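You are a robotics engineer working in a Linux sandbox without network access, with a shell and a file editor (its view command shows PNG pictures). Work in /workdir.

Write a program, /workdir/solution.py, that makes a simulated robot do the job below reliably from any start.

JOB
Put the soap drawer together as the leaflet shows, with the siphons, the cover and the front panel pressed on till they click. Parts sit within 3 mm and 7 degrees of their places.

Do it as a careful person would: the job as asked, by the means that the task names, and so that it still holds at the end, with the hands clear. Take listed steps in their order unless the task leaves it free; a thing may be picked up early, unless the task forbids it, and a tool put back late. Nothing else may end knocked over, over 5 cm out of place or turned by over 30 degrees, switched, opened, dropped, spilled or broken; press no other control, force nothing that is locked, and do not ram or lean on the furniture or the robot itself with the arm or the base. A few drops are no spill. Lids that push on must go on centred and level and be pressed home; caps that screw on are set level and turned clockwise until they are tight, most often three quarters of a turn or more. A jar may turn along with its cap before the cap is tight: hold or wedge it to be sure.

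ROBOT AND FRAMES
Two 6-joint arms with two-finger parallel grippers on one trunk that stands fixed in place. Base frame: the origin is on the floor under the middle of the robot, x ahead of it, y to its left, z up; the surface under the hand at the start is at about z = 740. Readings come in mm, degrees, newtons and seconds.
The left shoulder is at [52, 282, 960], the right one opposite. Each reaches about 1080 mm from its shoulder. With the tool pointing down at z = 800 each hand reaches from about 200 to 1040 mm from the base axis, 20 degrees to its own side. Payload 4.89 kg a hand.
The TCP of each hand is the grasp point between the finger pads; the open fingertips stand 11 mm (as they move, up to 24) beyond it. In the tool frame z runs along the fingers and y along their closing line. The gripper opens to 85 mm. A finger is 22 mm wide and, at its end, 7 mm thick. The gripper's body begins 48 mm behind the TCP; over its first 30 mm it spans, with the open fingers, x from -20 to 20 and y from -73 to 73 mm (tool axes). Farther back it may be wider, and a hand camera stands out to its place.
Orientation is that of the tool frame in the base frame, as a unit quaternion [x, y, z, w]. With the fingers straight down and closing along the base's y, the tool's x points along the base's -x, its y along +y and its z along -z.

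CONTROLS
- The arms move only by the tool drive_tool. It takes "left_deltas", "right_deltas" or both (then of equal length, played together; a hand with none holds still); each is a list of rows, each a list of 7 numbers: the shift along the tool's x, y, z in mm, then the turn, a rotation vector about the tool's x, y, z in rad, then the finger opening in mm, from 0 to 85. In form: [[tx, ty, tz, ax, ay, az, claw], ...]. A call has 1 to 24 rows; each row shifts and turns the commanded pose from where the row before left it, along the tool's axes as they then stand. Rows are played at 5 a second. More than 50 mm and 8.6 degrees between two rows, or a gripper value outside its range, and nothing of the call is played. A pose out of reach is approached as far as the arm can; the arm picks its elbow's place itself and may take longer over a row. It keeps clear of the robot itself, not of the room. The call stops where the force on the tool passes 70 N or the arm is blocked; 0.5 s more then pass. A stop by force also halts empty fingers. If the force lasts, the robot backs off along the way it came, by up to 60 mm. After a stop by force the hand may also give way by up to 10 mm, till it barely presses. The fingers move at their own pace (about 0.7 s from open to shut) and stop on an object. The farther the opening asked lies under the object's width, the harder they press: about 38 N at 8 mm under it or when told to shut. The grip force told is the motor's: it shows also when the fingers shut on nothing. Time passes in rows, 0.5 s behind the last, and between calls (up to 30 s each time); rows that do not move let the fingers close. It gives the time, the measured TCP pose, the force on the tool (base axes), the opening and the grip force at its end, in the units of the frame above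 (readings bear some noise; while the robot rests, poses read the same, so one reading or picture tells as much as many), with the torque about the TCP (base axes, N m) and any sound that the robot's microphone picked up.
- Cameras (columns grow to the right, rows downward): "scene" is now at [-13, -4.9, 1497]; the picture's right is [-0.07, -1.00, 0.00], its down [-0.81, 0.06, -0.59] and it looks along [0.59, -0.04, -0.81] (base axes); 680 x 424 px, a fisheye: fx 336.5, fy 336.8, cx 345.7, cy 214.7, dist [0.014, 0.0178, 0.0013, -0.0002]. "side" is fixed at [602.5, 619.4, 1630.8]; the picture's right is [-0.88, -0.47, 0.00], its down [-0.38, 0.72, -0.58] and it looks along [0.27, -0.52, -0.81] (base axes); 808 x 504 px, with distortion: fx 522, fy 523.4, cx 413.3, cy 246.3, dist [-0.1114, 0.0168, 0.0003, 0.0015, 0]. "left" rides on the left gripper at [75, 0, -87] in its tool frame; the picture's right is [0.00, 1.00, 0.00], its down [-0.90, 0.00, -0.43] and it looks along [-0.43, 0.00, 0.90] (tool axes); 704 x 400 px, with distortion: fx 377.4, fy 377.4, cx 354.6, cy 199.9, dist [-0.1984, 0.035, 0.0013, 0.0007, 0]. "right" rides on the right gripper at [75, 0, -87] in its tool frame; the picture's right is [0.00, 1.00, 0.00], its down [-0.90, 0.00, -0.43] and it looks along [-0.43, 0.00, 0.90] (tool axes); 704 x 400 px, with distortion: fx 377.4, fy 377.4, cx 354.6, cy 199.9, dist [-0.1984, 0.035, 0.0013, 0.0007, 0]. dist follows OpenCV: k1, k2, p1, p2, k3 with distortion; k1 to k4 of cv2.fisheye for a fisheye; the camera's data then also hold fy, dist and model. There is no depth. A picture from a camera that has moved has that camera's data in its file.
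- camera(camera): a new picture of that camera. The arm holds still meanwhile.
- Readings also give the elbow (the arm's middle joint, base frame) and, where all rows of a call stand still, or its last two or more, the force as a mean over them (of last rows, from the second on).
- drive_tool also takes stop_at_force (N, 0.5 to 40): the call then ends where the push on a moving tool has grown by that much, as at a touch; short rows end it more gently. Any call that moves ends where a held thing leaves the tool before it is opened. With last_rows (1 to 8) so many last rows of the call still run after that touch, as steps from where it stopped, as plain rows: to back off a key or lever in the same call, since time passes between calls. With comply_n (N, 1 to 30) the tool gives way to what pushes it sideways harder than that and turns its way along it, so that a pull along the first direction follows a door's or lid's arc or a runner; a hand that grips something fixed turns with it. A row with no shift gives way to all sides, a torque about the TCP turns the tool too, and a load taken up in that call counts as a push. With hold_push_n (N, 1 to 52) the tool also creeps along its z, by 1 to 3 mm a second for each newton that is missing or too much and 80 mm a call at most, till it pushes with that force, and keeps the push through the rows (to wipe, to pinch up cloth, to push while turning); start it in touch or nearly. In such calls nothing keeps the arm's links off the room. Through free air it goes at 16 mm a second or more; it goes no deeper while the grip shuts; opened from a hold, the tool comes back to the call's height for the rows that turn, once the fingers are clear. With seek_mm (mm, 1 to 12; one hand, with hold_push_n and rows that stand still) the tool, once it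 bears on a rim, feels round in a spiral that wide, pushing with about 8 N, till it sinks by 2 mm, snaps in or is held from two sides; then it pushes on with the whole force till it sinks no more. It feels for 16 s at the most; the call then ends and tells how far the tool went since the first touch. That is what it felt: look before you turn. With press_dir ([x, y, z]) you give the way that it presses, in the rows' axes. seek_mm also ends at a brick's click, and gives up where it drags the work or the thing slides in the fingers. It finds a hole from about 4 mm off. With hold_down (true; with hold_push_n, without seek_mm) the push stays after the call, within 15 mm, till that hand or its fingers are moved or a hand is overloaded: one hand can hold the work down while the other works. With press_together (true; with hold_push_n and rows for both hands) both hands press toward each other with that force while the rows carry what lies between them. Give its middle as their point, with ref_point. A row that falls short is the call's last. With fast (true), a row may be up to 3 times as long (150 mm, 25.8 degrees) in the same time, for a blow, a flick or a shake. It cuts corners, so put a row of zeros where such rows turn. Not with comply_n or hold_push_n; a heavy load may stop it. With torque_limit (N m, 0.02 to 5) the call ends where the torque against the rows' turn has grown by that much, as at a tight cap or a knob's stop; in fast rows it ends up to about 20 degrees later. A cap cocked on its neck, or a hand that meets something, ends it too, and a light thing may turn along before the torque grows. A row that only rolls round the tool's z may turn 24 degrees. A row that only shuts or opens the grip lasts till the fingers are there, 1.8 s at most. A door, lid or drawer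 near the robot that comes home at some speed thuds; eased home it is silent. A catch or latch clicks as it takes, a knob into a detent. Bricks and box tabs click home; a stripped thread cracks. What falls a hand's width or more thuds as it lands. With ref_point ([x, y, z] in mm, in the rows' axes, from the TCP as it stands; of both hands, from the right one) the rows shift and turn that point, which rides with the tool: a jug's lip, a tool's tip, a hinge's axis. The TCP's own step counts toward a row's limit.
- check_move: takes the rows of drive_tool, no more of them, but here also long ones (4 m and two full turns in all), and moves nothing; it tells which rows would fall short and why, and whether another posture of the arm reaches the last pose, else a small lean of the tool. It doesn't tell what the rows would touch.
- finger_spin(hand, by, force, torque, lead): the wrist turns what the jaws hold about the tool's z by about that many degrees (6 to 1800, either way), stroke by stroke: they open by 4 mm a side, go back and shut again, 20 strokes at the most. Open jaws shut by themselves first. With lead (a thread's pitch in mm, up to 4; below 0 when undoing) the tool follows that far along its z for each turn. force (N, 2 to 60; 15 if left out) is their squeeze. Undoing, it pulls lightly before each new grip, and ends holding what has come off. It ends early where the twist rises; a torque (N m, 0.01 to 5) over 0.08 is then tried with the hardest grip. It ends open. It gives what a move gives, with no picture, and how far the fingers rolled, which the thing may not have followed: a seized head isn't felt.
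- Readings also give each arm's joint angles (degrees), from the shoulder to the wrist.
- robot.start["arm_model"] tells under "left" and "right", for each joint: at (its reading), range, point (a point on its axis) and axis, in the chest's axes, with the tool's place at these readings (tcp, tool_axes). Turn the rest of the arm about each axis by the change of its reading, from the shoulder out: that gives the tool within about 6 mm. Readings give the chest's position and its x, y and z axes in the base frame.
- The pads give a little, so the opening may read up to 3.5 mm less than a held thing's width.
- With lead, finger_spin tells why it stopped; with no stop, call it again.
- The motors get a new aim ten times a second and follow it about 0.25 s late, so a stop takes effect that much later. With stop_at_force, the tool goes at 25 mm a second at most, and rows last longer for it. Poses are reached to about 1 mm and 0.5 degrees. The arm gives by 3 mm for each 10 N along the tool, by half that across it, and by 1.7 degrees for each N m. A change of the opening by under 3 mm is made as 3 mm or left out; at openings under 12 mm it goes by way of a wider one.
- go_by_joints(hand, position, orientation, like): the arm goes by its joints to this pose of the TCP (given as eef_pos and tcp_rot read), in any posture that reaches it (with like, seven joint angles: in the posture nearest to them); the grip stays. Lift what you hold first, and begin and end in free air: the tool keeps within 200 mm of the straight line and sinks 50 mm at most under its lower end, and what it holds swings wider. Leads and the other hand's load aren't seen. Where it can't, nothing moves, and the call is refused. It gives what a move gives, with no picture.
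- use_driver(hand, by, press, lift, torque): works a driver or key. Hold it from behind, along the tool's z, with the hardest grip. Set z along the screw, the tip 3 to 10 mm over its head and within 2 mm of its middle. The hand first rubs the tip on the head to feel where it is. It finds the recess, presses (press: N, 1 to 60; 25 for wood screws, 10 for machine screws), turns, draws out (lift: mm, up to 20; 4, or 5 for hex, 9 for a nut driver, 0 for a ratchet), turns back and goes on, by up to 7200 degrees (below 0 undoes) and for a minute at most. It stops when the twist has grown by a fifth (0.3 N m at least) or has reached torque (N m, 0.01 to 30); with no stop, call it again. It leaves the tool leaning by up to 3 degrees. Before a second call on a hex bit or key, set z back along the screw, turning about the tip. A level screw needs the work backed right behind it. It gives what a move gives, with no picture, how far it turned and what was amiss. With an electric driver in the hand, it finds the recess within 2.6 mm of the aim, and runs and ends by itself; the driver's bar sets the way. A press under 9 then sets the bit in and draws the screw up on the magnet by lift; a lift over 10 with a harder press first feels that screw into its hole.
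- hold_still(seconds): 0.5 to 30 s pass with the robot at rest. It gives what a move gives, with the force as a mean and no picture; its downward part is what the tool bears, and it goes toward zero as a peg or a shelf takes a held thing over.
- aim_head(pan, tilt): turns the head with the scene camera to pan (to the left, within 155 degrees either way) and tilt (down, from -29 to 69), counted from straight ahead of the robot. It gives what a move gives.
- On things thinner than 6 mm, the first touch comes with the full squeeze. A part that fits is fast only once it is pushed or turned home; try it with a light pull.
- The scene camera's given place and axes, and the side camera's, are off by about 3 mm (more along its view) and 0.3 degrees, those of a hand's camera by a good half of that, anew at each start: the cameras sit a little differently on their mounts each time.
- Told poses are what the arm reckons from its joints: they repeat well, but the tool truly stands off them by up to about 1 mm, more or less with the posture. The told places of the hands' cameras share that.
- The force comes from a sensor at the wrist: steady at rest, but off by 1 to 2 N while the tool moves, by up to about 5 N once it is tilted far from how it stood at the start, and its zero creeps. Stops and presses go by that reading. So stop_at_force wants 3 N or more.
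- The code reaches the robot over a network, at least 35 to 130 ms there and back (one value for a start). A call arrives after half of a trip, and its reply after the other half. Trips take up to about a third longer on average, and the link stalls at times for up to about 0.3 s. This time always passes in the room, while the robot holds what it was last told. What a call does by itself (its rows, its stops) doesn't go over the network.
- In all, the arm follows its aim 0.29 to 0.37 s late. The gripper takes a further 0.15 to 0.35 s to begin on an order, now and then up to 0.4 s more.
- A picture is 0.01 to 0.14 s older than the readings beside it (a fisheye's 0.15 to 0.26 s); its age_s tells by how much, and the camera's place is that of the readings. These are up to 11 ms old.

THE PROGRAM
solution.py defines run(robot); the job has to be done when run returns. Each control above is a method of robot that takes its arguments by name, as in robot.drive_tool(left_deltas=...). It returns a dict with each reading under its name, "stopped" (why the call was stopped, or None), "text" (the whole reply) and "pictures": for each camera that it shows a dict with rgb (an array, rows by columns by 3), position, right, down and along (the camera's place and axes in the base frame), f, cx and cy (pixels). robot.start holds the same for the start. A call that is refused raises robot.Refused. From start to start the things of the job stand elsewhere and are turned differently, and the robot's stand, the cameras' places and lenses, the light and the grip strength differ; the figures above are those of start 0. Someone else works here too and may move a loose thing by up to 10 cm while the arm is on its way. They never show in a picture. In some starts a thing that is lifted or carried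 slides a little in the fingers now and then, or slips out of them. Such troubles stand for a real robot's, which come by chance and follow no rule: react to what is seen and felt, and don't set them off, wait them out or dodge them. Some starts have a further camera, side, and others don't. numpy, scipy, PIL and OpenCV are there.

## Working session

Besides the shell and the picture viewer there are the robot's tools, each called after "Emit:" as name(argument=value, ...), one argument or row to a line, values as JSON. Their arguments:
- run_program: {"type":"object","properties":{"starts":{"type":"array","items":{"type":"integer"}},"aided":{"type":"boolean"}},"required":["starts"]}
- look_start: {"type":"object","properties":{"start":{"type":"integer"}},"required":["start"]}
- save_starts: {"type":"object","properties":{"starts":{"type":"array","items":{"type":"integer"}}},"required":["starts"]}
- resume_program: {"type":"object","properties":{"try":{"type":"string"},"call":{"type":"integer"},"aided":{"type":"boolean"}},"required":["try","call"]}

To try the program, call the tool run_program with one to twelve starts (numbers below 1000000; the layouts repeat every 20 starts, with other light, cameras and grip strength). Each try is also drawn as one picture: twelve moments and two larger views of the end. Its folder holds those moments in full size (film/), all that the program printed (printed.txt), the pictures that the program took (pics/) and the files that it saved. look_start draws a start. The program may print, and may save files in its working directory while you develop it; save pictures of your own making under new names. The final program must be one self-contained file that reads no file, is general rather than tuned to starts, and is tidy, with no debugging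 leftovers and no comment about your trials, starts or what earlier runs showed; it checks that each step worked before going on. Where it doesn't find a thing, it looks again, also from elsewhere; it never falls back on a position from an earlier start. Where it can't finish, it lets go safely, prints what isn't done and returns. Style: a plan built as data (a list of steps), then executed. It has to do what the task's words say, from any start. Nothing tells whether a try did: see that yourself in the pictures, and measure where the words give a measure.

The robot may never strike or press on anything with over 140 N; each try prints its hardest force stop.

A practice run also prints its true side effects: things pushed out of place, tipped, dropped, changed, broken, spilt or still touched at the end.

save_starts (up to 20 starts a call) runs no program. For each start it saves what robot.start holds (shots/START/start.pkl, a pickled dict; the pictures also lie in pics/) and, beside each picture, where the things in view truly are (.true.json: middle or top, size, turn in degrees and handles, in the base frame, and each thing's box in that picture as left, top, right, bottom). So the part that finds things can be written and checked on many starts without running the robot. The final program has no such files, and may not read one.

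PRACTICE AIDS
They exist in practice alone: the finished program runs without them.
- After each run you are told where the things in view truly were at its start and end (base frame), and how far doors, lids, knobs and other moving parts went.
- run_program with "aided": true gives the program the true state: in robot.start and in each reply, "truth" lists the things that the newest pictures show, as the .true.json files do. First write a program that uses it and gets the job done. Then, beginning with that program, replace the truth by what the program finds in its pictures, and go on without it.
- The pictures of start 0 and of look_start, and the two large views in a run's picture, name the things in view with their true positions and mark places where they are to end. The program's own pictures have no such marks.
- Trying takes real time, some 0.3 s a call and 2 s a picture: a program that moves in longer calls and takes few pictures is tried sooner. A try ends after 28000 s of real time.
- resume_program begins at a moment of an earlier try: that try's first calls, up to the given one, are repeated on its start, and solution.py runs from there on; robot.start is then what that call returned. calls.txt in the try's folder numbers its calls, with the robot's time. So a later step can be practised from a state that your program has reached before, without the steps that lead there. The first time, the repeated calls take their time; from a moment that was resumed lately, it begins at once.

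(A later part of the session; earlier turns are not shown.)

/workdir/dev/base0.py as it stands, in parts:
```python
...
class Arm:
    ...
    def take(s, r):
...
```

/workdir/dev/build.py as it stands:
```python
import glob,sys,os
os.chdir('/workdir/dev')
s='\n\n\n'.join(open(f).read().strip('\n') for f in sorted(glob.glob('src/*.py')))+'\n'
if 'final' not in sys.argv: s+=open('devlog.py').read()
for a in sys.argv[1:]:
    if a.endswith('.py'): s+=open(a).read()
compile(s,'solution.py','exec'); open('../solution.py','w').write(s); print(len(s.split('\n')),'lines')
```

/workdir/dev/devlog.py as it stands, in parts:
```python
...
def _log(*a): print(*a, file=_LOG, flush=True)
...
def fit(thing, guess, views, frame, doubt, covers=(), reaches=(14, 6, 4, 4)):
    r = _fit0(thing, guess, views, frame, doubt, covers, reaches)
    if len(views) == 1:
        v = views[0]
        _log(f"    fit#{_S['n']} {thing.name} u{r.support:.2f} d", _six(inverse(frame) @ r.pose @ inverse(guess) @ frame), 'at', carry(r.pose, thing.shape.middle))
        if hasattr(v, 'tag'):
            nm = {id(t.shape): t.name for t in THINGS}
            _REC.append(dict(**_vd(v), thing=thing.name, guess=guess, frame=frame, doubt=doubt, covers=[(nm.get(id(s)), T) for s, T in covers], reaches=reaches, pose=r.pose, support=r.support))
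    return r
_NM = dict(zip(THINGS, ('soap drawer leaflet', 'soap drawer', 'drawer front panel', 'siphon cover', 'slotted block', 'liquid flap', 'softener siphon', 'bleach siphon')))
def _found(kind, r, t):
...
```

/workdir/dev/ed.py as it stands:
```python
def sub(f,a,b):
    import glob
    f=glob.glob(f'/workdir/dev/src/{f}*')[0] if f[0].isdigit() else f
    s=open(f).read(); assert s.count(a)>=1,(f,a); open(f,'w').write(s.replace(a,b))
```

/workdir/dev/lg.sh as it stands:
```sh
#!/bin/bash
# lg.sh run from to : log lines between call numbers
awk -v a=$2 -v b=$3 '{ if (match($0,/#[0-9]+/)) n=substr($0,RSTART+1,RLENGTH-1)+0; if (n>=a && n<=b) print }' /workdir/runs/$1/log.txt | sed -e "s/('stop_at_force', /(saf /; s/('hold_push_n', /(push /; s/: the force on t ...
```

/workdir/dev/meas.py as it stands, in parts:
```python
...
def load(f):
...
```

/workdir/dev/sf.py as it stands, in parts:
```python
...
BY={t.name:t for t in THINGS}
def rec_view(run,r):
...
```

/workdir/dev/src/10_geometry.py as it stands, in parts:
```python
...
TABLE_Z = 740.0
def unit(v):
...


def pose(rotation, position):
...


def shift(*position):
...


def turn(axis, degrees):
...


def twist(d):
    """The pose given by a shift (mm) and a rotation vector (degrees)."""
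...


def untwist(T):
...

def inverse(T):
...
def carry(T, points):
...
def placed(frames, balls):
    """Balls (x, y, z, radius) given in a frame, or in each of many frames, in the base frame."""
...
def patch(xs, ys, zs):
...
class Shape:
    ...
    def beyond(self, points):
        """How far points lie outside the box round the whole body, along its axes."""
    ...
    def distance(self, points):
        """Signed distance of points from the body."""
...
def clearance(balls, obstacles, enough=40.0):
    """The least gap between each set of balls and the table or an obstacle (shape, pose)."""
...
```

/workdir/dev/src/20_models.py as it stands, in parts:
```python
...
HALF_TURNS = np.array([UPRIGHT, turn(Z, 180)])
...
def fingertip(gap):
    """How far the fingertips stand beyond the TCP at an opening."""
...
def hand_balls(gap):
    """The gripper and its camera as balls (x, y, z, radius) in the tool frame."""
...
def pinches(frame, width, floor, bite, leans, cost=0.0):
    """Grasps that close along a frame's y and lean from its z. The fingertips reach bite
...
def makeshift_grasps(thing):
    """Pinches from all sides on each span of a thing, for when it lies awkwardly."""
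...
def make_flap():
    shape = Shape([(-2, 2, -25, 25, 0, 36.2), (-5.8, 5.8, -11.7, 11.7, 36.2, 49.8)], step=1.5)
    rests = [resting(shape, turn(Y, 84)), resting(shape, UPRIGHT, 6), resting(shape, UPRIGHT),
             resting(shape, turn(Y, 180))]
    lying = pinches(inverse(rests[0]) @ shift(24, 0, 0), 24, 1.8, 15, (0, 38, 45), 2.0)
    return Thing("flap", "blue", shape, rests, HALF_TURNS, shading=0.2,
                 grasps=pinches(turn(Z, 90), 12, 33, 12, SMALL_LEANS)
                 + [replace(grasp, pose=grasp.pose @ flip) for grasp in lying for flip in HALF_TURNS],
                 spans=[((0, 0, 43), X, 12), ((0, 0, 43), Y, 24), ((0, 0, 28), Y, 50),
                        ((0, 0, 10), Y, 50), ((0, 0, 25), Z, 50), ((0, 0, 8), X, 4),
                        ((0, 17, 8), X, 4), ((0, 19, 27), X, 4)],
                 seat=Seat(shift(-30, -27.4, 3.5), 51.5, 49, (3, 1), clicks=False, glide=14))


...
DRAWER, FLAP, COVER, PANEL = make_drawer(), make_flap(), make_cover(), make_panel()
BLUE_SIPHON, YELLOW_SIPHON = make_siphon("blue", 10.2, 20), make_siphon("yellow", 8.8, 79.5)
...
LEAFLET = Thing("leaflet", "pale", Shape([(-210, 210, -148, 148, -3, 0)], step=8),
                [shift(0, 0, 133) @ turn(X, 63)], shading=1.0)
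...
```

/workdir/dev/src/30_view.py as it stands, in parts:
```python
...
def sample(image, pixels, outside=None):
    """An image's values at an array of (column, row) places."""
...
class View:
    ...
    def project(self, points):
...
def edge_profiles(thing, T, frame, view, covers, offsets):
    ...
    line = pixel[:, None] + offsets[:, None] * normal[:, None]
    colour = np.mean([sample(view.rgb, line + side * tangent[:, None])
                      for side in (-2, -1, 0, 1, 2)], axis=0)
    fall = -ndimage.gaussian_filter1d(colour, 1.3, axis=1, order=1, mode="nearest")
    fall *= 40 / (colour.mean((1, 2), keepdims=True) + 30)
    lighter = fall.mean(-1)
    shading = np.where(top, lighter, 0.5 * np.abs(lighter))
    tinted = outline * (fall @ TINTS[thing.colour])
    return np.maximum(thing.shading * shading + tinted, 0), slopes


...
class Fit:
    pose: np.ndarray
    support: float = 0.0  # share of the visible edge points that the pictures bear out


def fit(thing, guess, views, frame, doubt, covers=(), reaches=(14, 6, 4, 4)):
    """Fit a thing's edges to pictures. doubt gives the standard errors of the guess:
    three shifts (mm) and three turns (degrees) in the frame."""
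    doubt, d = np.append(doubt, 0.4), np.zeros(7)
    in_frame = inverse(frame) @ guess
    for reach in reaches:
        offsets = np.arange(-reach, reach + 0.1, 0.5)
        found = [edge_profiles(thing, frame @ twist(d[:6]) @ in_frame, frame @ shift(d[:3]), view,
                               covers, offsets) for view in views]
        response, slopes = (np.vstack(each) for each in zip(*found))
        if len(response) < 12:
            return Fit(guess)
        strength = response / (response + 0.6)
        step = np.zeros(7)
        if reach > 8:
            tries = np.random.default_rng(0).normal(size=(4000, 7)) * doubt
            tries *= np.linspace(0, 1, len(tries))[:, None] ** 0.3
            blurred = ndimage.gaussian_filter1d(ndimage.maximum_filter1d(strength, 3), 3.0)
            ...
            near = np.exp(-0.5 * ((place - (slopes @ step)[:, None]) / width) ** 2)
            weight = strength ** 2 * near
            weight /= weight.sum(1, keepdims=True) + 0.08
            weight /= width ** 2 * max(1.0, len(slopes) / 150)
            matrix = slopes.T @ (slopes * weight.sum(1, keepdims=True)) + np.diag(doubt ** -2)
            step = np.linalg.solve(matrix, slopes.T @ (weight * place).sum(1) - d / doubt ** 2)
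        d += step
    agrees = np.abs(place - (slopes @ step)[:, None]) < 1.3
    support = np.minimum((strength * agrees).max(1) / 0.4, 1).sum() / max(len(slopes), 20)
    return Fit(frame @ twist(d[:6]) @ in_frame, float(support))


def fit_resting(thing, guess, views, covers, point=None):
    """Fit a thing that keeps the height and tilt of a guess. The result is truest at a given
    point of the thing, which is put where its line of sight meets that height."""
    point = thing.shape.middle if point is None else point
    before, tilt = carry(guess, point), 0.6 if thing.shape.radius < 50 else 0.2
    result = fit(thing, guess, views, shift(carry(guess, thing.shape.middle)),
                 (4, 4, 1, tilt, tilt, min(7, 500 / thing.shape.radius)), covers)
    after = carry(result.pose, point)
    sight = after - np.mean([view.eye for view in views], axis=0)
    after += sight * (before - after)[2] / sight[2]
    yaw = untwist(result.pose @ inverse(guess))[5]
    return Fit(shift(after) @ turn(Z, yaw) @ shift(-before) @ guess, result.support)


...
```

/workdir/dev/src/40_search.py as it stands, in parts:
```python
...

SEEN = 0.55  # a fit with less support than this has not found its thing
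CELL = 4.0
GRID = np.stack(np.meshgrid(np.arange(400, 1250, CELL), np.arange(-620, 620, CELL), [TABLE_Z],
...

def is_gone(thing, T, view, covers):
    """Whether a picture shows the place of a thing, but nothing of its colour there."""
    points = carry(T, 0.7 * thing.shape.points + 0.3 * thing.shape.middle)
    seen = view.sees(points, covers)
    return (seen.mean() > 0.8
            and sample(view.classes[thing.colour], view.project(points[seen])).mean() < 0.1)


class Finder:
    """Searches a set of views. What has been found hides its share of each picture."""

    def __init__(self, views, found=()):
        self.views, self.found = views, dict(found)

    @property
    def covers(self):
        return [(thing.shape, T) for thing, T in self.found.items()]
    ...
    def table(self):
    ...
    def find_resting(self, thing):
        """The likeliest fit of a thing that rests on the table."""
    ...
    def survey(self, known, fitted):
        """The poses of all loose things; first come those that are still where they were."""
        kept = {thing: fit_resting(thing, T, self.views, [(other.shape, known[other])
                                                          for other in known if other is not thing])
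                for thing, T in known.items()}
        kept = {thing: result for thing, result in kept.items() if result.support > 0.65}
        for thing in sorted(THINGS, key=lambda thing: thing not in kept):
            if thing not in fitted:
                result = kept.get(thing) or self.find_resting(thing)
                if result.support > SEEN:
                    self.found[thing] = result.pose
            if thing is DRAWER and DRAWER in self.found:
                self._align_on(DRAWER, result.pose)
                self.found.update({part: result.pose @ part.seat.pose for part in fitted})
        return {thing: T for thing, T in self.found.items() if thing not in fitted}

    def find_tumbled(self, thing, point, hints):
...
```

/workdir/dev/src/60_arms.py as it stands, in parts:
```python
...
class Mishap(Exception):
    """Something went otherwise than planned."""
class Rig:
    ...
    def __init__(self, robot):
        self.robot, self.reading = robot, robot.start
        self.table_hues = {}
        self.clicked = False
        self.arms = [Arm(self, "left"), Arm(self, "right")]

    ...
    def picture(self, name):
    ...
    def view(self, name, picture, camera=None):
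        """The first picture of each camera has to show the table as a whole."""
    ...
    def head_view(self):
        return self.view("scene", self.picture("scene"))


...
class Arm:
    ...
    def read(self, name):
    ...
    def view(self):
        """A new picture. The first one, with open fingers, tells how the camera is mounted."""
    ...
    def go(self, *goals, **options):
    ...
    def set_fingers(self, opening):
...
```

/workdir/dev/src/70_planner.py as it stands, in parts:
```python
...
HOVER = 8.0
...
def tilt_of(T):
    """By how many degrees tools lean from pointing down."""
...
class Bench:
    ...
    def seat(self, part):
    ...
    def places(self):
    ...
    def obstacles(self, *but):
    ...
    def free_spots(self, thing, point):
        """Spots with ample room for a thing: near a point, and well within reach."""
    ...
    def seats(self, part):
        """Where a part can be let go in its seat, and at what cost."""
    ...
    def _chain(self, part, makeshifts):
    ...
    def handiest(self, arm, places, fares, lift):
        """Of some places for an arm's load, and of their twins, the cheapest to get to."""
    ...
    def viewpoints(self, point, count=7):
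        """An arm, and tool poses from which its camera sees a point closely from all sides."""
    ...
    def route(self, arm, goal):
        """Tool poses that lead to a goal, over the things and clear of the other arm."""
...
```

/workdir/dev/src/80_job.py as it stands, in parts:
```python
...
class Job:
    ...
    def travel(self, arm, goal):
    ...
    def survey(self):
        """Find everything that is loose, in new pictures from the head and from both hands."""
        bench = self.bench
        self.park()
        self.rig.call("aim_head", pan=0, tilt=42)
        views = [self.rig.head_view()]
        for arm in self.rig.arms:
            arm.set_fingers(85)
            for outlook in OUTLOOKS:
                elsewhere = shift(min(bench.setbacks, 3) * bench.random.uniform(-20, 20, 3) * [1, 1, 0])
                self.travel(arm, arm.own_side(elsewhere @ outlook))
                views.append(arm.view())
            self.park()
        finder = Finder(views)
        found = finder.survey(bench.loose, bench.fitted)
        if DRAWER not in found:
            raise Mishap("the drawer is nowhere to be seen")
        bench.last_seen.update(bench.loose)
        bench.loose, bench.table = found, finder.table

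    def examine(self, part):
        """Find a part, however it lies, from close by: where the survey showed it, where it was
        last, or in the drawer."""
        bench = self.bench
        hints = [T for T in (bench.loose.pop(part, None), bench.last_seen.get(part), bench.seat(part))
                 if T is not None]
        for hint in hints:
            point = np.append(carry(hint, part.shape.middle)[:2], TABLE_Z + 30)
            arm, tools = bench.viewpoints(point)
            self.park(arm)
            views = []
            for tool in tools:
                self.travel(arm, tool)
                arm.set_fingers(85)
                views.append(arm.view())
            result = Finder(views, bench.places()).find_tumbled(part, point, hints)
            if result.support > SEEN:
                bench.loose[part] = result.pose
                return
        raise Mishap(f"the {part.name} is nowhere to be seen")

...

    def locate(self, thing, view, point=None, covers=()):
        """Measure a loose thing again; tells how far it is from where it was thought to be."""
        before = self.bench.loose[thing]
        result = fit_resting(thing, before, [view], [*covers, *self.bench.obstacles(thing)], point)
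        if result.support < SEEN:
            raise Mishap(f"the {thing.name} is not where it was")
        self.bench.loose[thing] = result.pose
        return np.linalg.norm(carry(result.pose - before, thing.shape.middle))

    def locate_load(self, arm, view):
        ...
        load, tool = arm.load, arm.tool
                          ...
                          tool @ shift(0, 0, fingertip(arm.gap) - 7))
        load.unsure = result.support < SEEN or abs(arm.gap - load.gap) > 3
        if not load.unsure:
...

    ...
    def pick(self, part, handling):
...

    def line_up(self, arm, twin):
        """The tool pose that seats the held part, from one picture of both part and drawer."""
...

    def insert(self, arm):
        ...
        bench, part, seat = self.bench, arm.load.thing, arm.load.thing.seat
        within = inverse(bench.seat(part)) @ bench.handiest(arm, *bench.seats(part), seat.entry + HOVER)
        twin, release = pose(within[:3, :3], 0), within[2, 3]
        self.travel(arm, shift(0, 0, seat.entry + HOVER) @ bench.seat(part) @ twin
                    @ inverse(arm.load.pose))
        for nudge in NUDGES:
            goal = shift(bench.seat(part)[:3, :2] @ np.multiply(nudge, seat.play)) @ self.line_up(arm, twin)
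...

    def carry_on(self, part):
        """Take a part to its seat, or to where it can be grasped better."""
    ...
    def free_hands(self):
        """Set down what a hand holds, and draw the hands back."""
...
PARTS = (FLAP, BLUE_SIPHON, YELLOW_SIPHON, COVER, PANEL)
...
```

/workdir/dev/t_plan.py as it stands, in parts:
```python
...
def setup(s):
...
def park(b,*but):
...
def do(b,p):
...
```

```bash
cd /workdir/dev && cat > /tmp/t1.py <<'EOF'
import sys; sys.argv=sys.argv[:1]; __name__='x'; exec(open('t_plan.py').read())
rest=shift(0,0,740)@FLAP.rests[0]; D=shift(0,0,740)
for lean in (30,38,45,52,60):
  for bite in (10,15):
    g=pinches(inverse(FLAP.rests[0]) @ shift(24, 0, 0), 24, 1.8, bite, (lean,), 2.0)[0]
    for flip in HALF_TURNS:
        P=g.pose@flip; out=[]
        for gap in (29,36):
            B=placed(rest@P,hand_balls(gap)); out+=[float(clearance(B,[]))]
            out+=[float(clearance(placed(shift(0,0,h)@D@FLAP.seat.pose@tw@P,hand_balls(gap)),[(DRAWER.shape,D)])) for h in (0,7,14,20) for tw in FLAP.twins[:1]]
        tip=fingertip(24); pads=patch(np.arange(-9,10,1),(0,),tip-np.arange(.5,20,1))
        print(lean,bite,'tilt',round(tilt_of(P)),np.round(out,1),'area',(FLAP.shape.distance(carry(P,pads+[0,11,0]))<0).sum(),'blade',(FLAP.shape.distance(carry(P,pads+[0,14,0]))).min().round(1))
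EOF
python3 /tmp/t1.py; ./lg.sh 012_start40 193 198; ./lg.sh 012_start40 212 215
```

```text
30 10 tilt 54 [ 2.9 -3.5  2.1  4.6  7.9  3.5 -3.8  0.6  1.6  6.3] area 58 blade 2.3
30 10 tilt 54 [ 2.9 -3.5  2.1  4.6  7.9  3.5 -3.8  0.6  1.6  6.3] area 58 blade 2.3
30 15 tilt 54 [ 2.9 -4.9  0.6  4.1  6.3  3.5 -6.3  0.   0.6  4.1] area 80 blade 2.3
30 15 tilt 54 [ 2.9 -4.9  0.6  4.1  6.3  3.5 -6.3  0.   0.6  4.1] area 80 blade 2.3
38 10 tilt 46 [ 3.  -2.8  3.   4.6  8.   3.5 -2.9  0.6  1.7  6.4] area 52 blade 2.3
38 10 tilt 46 [ 3.  -2.8  3.   4.6  8.   3.5 -2.9  0.6  1.7  6.4] area 52 blade 2.3
38 15 tilt 46 [ 3.  -4.8  0.8  4.1  5.9  3.5 -6.   0.6  0.6  3.7] area 80 blade 2.3
38 15 tilt 46 [ 3.  -4.8  0.8  4.1  5.9  3.5 -6.   0.6  0.6  3.7] area 80 blade 2.3
45 10 tilt 39 [ 3.  -2.3  4.   4.6  8.1  3.5 -2.2  0.6  1.8  6.6] area 54 blade 2.3
45 10 tilt 39 [ 3.  -2.3  4.   4.6  8.1  3.5 -2.2  0.6  1.8  6.6] area 54 blade 2.3
45 15 tilt 39 [ 3.  -4.8  1.   4.1  5.8  3.5 -5.8  0.6  0.6  3.6] area 77 blade 2.3
45 15 tilt 39 [ 3.  -4.8  1.   4.1  5.8  3.5 -5.8  0.6  0.6  3.6] area 77 blade 2.3
52 10 tilt 32 [ 2.9 -1.8  4.1  4.8  8.4  3.3 -1.7  0.6  2.   6.9] area 57 blade 2.3
52 10 tilt 32 [-3.  -1.8  4.1  4.8  8.4 -3.  -1.7  0.6  2.   6.9] area 57 blade 2.3
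52 15 tilt 32 [ 2.9 -4.7  1.1  4.1  5.7  3.3 -5.6  0.6  0.6  3.5] area 78 blade 2.3
52 15 tilt 32 [-3.  -4.7  1.1  4.1  5.7 -3.  -5.6  0.6  0.6  3.5] area 78 blade 2.3
60 10 tilt 24 [ 2.8 -1.4  4.1  5.   8.7  3.1 -1.4  0.6  2.4  7.4] area 62 blade 2.3
60 10 tilt 24 [-22.4  -1.4   4.1   5.    8.7 -22.4  -1.4   0.6   2.4   7.4] area 62 blade 2.3
60 15 tilt 24 [ 2.8 -4.7  1.2  4.1  5.8  3.1 -5.5  0.6  0.6  3.7] area 82 blade 2.3
60 15 tilt 24 [-22.4  -4.7   1.2   4.1   5.8 -22.4  -5.5   0.6   0.6   3.7] area 82 blade 2.3
 fit#194 front panel u0.97 d [-1.1 2. 0.6 -0.3 -0.3 -2.5] at [ 753.7 -123.9 815.6]
 #195 t382.4 r rows2 [723.4, -172.0, 850.5] F [-2.3, -0.8, -1.6] gap 35.1 off 0.3 
 #196 t385.1 r rows10 (saf 6.0) [739.1, -146.7, 820.2] F [-1.6, 0.0, -1.9] gap 35.1 off 0.4 
 fit#197 front panel u0.95 d [-0.7 -2.9 1.5 -0.2 -0.2 -1.3] at [ 753.9 -125.3 816.5]
MISHAP#197 the front panel has moved
 #198 t387.7 r rows9 [720.6, -176.1, 905.8] F [-1.4, 0.1, -2.1] gap 35.1 off 0.6 
 #212 t413.2 r rows12 [500.6, -400.1, 1110.3] F [0.9, 0.4, 0.2] gap 85.3 off 0.4 
 fit#212 drawer u0.81 d [-4.5 11.2 0.8 -0. 0. -0.2] at [834.4 131. 768.3]
 fit#212 drawer u0.81 d [ 0.9 0.7 -0.1 0. -0. -0. ] at [822.6 131.5 767.4]
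 fit#212 drawer u0.79 d [ 0.8 0.7 -0.2 0. -0. 0. ] at [822.7 131.6 767.3]
 fit#212 drawer u0.76 d [-0.9 -1.3 -0.5 0. 0. 0.1] at [821.9 134.1 767. ]
 fit#212 drawer u0.78 d [ 0.4 -2. -1.1 -0. -0. 0.1] at [820.6 133.3 766.4]
 #213 t420.2 r rows24 [747.7, -178.9, 918.2] F [0.5, 0.0, 1.0] gap 85.3 off 0.9 
 #214 t422.1 r rows6 [805.3, -125.9, 894.4] F [0.9, 0.3, 9.6] gap 86.0 off 5.0 
MISHAP#214 the right hand fell short
 #215 t427.6 r rows24 [618.9, -299.0, 1067.0] F [0.9, 0.3, -0.3] gap 85.3 off 1.8 
```

```bash
cd /workdir/dev && ./lg.sh 012_start46 15 26 130 | grep -v find; python3 - <<'EOF'
import glob,cv2,numpy as np
f=sorted(glob.glob('/workdir/runs/012_start46/pics/*_scene.png'))[1:4]; print(f)
cv2.imwrite('/workdir/v/a.jpg',np.hstack([cv2.resize(cv2.imread(x)[100:330,170:480],None,fx=1.7,fy=1.7) for x in f]))
EOF
```

```text
 #15 t44.2 l rows2 [500.1, 400.2, 1109.5] F [-0.1, -0.1, 0.3] gap 24.4 off 0.4 
 #16 t48.1 l rows15 [714.6, 303.7, 853.3] F [-0.7, -0.1, 0.3] gap 24.4 off 0.8 
 fit#18 flap u0.97 d [ 2.1 0.7 -1.8 0.1 0. 0.4] at [716.3 303.7 769.1]
 #19 t49.8 l rows2 [715.9, 303.6, 845.9] F [-0.2, -0.3, 0.5] gap 24.4 off 0.5 
 #20 t52.6 l rows10 (saf 6.0) [715.6, 304.1, 803.3] F [-0.2, -0.3, 0.3] gap 24.4 off 0.3 
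 fit#21 flap u0.83 d [ 0.5 -0.1 -0.4 0.7 -0.5 -0.4] at [715.9 303.7 770.5]
 #22 t54.6 l rows2 [715.6, 304.1, 803.4] F [-0.3, -0.3, 0.2] gap 12.0 off 0.2 
 #23 t56.5 l rows6 (saf 12.0) [715.6, 304.3, 827.3] F [-0.2, 0.0, -0.5] gap 12.0 off 0.3 
 fit#24 flap u0.83 d [-0.1 -0.1 -0.6 0.2 -0. -0.1] at [715.7 304. 795.5]
 fit#24 flap u0.83 d [-1.3 -0.1 1.4 0.2 0. -0.2] at [716.9 303.8 793.5]
 #25 t59.9 l rows14 [693.9, 153.2, 865.0] F [-0.4, -0.3, -0.3] gap 0.0 off 5.9 stopped in row 12 (left hand): the held thing left 
MISHAP#25 the flap has slipped out of the fingers
 #26 t62.4 l rows9 [694.1, 152.8, 965.3] F [-0.4, 0.1, -0.2] gap 0.0 off 0.3 
['/workdir/runs/012_start46/pics/005_scene.png', '/workdir/runs/012_start46/pics/022_scene.png', '/workdir/runs/012_start46/pics/037_scene.png']
```

View /workdir/v/a.jpg

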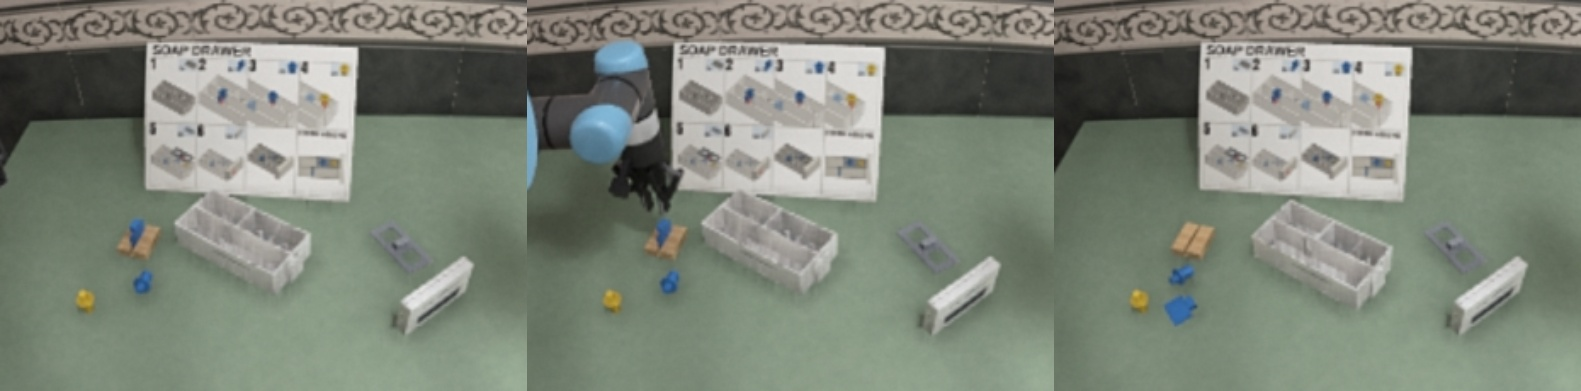

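```bash
cd /workdir/dev && python3 - <<'EOF'
from ed import sub
sub('30','''    return np.maximum(thing.shading * shading + tinted, 0), slopes
''','''    return np.maximum(thing.shading * shading + tinted, 0), slopes, normal
''')
sub('30','response, slopes = (np','response, slopes, normals = (np')
sub('30','''    support = np.minimum((strength * agrees).max(1) / 0.4, 1).sum() / max(len(slopes), 20)
    return Fit(frame @ twist(d[:6]) @ in_frame, float(support))
''','''    borne = np.minimum((strength * agrees).max(1) / 0.4, 1)
    ways = np.radians(range(0, 180, 15))
    facing = (normals @ [np.cos(ways), np.sin(ways)]) ** 4 + 0.01
    return Fit(frame @ twist(d[:6]) @ in_frame, borne.sum() / max(len(borne), 20),
               (borne @ facing / facing.sum(0)).min())
''')
sub('30','''that the pictures bear out
''','''that the pictures bear out
    weakest: float = 0.0  # the same for edges of the direction that is borne out least
''')
sub('30','''    return Fit(shift(after) @ turn(Z, yaw) @ shift(-before) @ guess, result.support)''','''    return replace(result, pose=shift(*after[:2], before[2]) @ turn(Z, yaw) @ shift(-before) @ guess)''')
sub('30','''    sight = after - np.mean([view.eye for view in views], axis=0)
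    after += sight * (before - after)[2] / sight[2]
''','''    sight = unit(after - np.mean([view.eye for view in views], axis=0))
    after += sight * (before - after)[2] / min(sight[2], -0.75)
''')
EOF
cat > t_shift.py <<'EOF'
import sys,time; sys.argv,runs=sys.argv[:1],sys.argv[1:]
__name__='x'; exec(open('sf.py').read())
rng=np.random.default_rng(0); S={}
for run in runs:
    for r in pickle.load(open(f'../runs/{run}/fits.pkl','rb'))[:90]:
        th=BY[r['thing']]
        if r['doubt'][0]!=4: continue
        v=rec_view(run,r); cov=[(BY[n].shape,T) for n,T in r['covers'] if n]
        q=fit_resting(th,r['guess'],[v],cov); S.setdefault((th.name,'true'),[]).append((q.support,q.weakest))
        ax=np.argmax(th.shape.half_size); a=r['pose'][:3,ax]*[1,1,0]
        if np.linalg.norm(a)<.5: a=X
        for d in (-60,-30,25,50):
            q=fit_resting(th,shift(d*unit(a))@r['pose'],[v],cov)
            if np.linalg.norm(carry(q.pose-r['pose'],th.shape.middle))>6: S.setdefault((th.name,'off'),[]).append((q.support,q.weakest))
for k in sorted(S):
    a=np.array(S[k]); print(k,len(a),'support',np.percentile(a[:,0],[0,10,50,90,100]),'weakest',np.percentile(a[:,1],[0,10,50,90,100]))
EOF
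OMP_NUM_THREADS=1 python3 t_shift.py 012_start40 012_start49 012_start46 009_start41 009_start42 009_start47 009_start50 009_start51
```

```text
('blue siphon', 'off') 154 support [0.   0.   0.13 0.34 0.61] weakest [0.   0.   0.04 0.22 0.53]
('blue siphon', 'true') 39 support [0.   0.86 0.99 1.   1.  ] weakest [0.   0.73 0.97 1.   1.  ]
('cover', 'off') 104 support [0.08 0.23 0.35 0.41 0.49] weakest [0.05 0.1  0.18 0.25 0.3 ]
('cover', 'true') 26 support [0.1  0.59 0.81 0.92 0.95] weakest [0.07 0.52 0.76 0.91 0.95]
('drawer', 'off') 316 support [0.35 0.46 0.56 0.68 0.84] weakest [0.08 0.12 0.2  0.3  0.44]
('drawer', 'true') 79 support [0.79 0.84 0.91 0.94 0.98] weakest [0.6  0.75 0.82 0.89 0.93]
('flap', 'off') 216 support [0.   0.01 0.11 0.28 0.69] weakest [0.   0.   0.05 0.17 0.34]
('flap', 'true') 54 support [0.   0.07 0.8  0.97 1.  ] weakest [0.   0.04 0.52 0.91 1.  ]
('front panel', 'off') 148 support [0.01 0.26 0.61 0.89 0.95] weakest [0.   0.05 0.17 0.42 0.72]
('front panel', 'true') 37 support [0.71 0.89 0.96 1.   1.  ] weakest [0.32 0.75 0.9  1.   1.  ]
('yellow siphon', 'off') 188 support [0.   0.   0.09 0.28 0.96] weakest [0.   0.   0.02 0.18 0.94]
('yellow siphon', 'true') 47 support [0.   0.91 1.   1.   1.  ] weakest [0.   0.78 1.   1.   1.  ]
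```

```bash
cd /workdir/dev && python3 - <<'EOF'
from ed import sub
sub('20','[replace(grasp, pose=grasp.pose @ flip) for grasp in lying for flip in HALF_TURNS],','''[replace(grasp, pose=grasp.pose @ flip, spare=6.0)
                    for grasp in lying for flip in HALF_TURNS],''')
sub('40','''SEEN = 0.55  # a fit with less support than this has not found its thing
''','')
sub('30','''that is borne out least
''','''that is borne out least

    def shows(self, thing):
        return self.support > 0.55 and self.weakest > (0.5 if thing is DRAWER else 0.25)
''')
sub('40','if result.support > 0.65}','''
                if result.shows(thing) and result.weakest > 0.5}''')
sub('40','kept.items() \n','kept.items()\n')
sub('40','if result.support > SEEN:','if result.shows(thing):')
s=open('src/40_search.py').read(); i=s.index('def is_gone'); j=s.index('class Finder')
open('src/40_search.py','w').write(s[:i]+'''def bare_share(thing, T, view):
    """At what share of a thing's edge points a picture shows nothing but table."""
    bare = cv2.blur(np.float32(view.table), (7, 7))
    return np.mean(sample(bare, view.project(carry(T, thing.shape.points)), 0) > 0.85)


'''+s[j:])
sub('60','''        self.clicked = False
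        self.arms''','''        self.head_camera = None
        self.clicked = False
        self.arms''')
sub('60','''self.picture("scene"))''','''self.picture("scene"), self.head_camera)''')
sub('80','''        bench.last_seen.update(bench.loose)
''','''        self.rig.head_camera = pose(views[0].axes.T, views[0].eye)
        bench.last_seen.update(bench.loose)
''')
s=open('src/80_job.py').read(); i=s.index('        hints = ['); j=s.index('    def locate(self')
open('src/80_job.py','w').write(s[:i]+'''        hints = [T for T in (bench.loose.get(part), bench.last_seen.get(part), bench.seat(part))
                 if T is not None]
        others = {thing: T for thing, T in bench.places().items() if thing is not part}
        for hint in hints:
            bench.loose[part] = hint
            point = np.append(carry(hint, part.shape.middle)[:2], TABLE_Z + 0.8 * part.shape.radius)
            arm, tools = bench.viewpoints(point)
            self.park(arm)
            views = []
            for tool in tools:
                self.travel(arm, tool)
                arm.set_fingers(85)
                views.append(arm.view())
            result = Finder(views, others).find_tumbled(part, point, hints)
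            if result.shows(part):
                bench.loose[part] = result.pose
                return
        del bench.loose[part]
        raise Mishap(f"the {part.name} is nowhere to be seen")

    def glance(self):
        """Make sure by the head camera that the things are still where they were."""
        view = self.rig.head_view()
        for thing, T in self.bench.loose.items():
            if thing is not LEAFLET and bare_share(thing, T, view) > 0.2:
                raise Mishap(f"the {thing.name} has been moved")

'''+s[j:])
sub('80','''        if result.support < SEEN:
            raise Mishap(f"the {thing.name} is not''','''        if not result.shows(thing):
            raise Mishap(f"the {thing.name} is not''')
sub('80','load.unsure = result.support < SEEN or','load.unsure = not result.shows(load.thing) or')
sub('80','''    def line_up(self''','''    def bring_over_seat(self, arm):
        """Carry a part to above its seat, following the drawer if that has been moved meanwhile.
        Gives the pose, seen from the seat, in which the part is to be let go."""
        bench, load, part = self.bench, arm.load, arm.load.thing
        height = part.seat.entry + HOVER
        for _ in range(3):
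            place = bench.handiest(arm, *bench.seats(part), height)
            self.travel(arm, shift(0, 0, height) @ place @ inverse(load.pose))
            view, held = arm.view(), arm.tool @ load.pose
            covers = [(part.shape, held), *bench.obstacles(DRAWER)]
            if fit_resting(DRAWER, bench.loose[DRAWER], [view], covers).shows(DRAWER):
                return inverse(bench.seat(part)) @ place
            others = {thing: T for thing, T in bench.loose.items() if thing is not DRAWER}
            result = Finder([view, self.rig.head_view()], {**others, part: held}).find_resting(DRAWER)
            result = fit_resting(DRAWER, result.pose, [view], covers[:1])
            if not result.shows(DRAWER):
                break
            bench.loose[DRAWER] = result.pose
        raise Mishap("the drawer is not where it was")

    def line_up(self''')
sub('80','''        within = inverse(bench.seat(part)) @ bench.handiest(arm, *bench.seats(part), seat.entry + HOVER)
        twin, release = pose(within[:3, :3], 0), within[2, 3]
        self.travel(arm, shift(0, 0, seat.entry + HOVER) @ bench.seat(part) @ twin
                    @ inverse(arm.load.pose))
''','''        within = self.bring_over_seat(arm)
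        twin, release = pose(within[:3, :3], 0), within[2, 3]
''')
sub('devlog.py',"_NM = dict","""_bs0 = bare_share
def bare_share(t, T, v):
    r = _bs0(t, T, v)
    if r > 0: _log('  bare', t.name, '%.2f' % r)
    return r
_NM = dict""")
sub('devlog.py','u{r.support:.2f}','u{r.support:.2f}/{r.weakest:.2f}')
EOF
cat > t_rest.py <<'EOF'
import sys; A=sys.argv[1:]; __name__='x'; exec(open('t_plan.py').read())
rng=np.random.default_rng(0)
for s in map(int,A):
  for n,p in enumerate(PARTS):
    if p is BLUE_SIPHON: continue
    for k,rest in enumerate(p.rests):
        if k==0 and p is not FLAP or p is FLAP and k in(1,2): continue
        rig,b=setup(s); park(b); t0=time.time()
        for q in PARTS[:n]: del b.loose[q]; b.fitted.append(q)
        b.loose[p]=shift(b.free_spots(p,b.loose[p][:3,3])[0])@turn(Z,rng.uniform(0,360))@rest; print(s,p.name,k,end=': ')
        try: do(b,p)
        except Mishap as e: print('FAIL',e,end='')
        print(' %.0fs'%(time.time()-t0))
print([len(makeshift_grasps(p)) for p in PARTS])
EOF
export OMP_NUM_THREADS=1 OPENBLAS_NUM_THREADS=1; (python3 t_rest.py 6 > /tmp/a.txt 2>&1 & python3 t_rest.py 0 > /tmp/b.txt 2>&1; wait); cat /tmp/a.txt /tmp/b.txt | cut -c1-200
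```

```text
6 flap 0: l24*/39/45:30  2s
6 flap 3: l4*/165/15:54 TIP93  4s
6 yellow siphon 1: l14/38/37:9 l14/0/0:2  7s
6 yellow siphon 2: l18/90/29:16 l14/38/37:9 l14/0/0:2  13s
6 yellow siphon 3: l18/120/60:23 l14/38/37:9 l14/0/0:2  13s
6 cover 1: l57*/165/15:66 TIP108  5s
6 front panel 1: r24/45/45:10(9,12) r24/0/0:2(9,7)  3s
6 front panel 2: r24/45/45:10(9,12) r24/0/0:2(9,8)  3s
6 front panel 3: r72/90/45:19 r24/45/45:10(9,12) r24/0/0:2(9,7)  5s
6 front panel 4: r72/90/45:19 r24/45/45:10(9,12) l24/0/0:2  5s
6 front panel 5: r24*/165/15:60 TIP112  12s
[2672, 1152, 1148, 1292, 3572]
0 flap 0: l24*/39/45:30  1s
0 flap 3: l4*/165/15:54 TIP98  3s
0 yellow siphon 1: l14/60/15:11 l14/0/0:2  6s
0 yellow siphon 2: l18/105/14:16 l14/38/37:9 l14/0/0:2  11s
0 yellow siphon 3: l18/120/60:23 l14/38/37:9 l14/0/0:2  11s
0 cover 1: r57*/165/15:66 TIP108  5s
0 front panel 1: r24/45/45:10(9,12) r24/0/0:2(9,7)  3s
0 front panel 2: l72/90/35:16 l24/45/45:10(4,12) r24/0/0:2  5s
0 front panel 3: r72/90/45:19 r24/45/45:10(9,12) r24/0/0:2(9,7)  5s
0 front panel 4: l72/90/45:19 r24/45/45:10(9,12) l24/0/0:2  5s
0 front panel 5: r24*/165/15:60 TIP112  11s
[2672, 1152, 1148, 1292, 3572]
```

```bash
cd /workdir/dev && python3 - <<'EOF'
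from ed import sub
sub('70','''            handling = self._chain(part, [others[k] for k in np.argsort(take)[:40]])
''','''            by_direction = {(others[k].width, *others[k].pose[:3, :3].round(2).flat): others[k]
                            for k in np.argsort(-take) if np.isfinite(take[k])}
            handling = self._chain(part, list(by_direction.values()))
''')
EOF
cat > e5.py <<'EOF'


def _run0(robot):
    job = Job(robot); b = job.bench; job.survey(); rng = np.random.default_rng(int(abs(b.loose[DRAWER][0, 3]) * 1000))
    for part in (FLAP, YELLOW_SIPHON, COVER if rng.random() < 0.6 else PANEL):
        try:
            for _ in range(3):
                h = b.handling(part); arm = h.arm
                if h.station is None: break
                job.carry_on(part)
            job.pick(part, h)
            up = part.seat.entry + HOVER
            r = np.array([arm.aim, *b.route(arm, shift(0, 0, up) @ b.handiest(arm, *b.seats(part), up) @ inverse(arm.load.pose))])
            fine = np.array([p @ twist(untwist(inverse(p) @ q) * t) for p, q in zip(r, r[1:]) for t in (0, .25, .5, .75)])
            near = np.flatnonzero(DRAWER.shape.beyond((inverse(b.loose[DRAWER]) @ fine @ arm.load.pose @ np.append(part.shape.middle, 1))[:, :3]) < (30 if part is PANEL else 8))
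            k = rng.choice(near)
            arm.go(*r[1:k // 4 + 1], fine[k]); arm.set_fingers(arm.gap + 25); arm.load.gap = 1e4
        except Mishap as e: print(e)
        try:
            job.free_hands(); arm.set_fingers(85); job.examine(part)
        except Mishap as e: print(e)
        b.loose.pop(part, None)
_ft = Finder.find_tumbled
Finder.find_tumbled = lambda s, t, p, h: replace(_ft(s, t, p, h), support=1, weakest=1)
EOF
export OMP_NUM_THREADS=1; python3 t_rest.py 6 | grep -E "TIP|panel 5|FAIL"; python3 build.py e5.py
```

```text
6 flap 3: l50*/165/15:52 TIP61  4s
6 cover 1: l57*/135/45:64 TIP117  3s
6 front panel 5: r24*/135/45:25 r24/45/45:10(9,12) l24/0/0:2  8s
1682 lines
```

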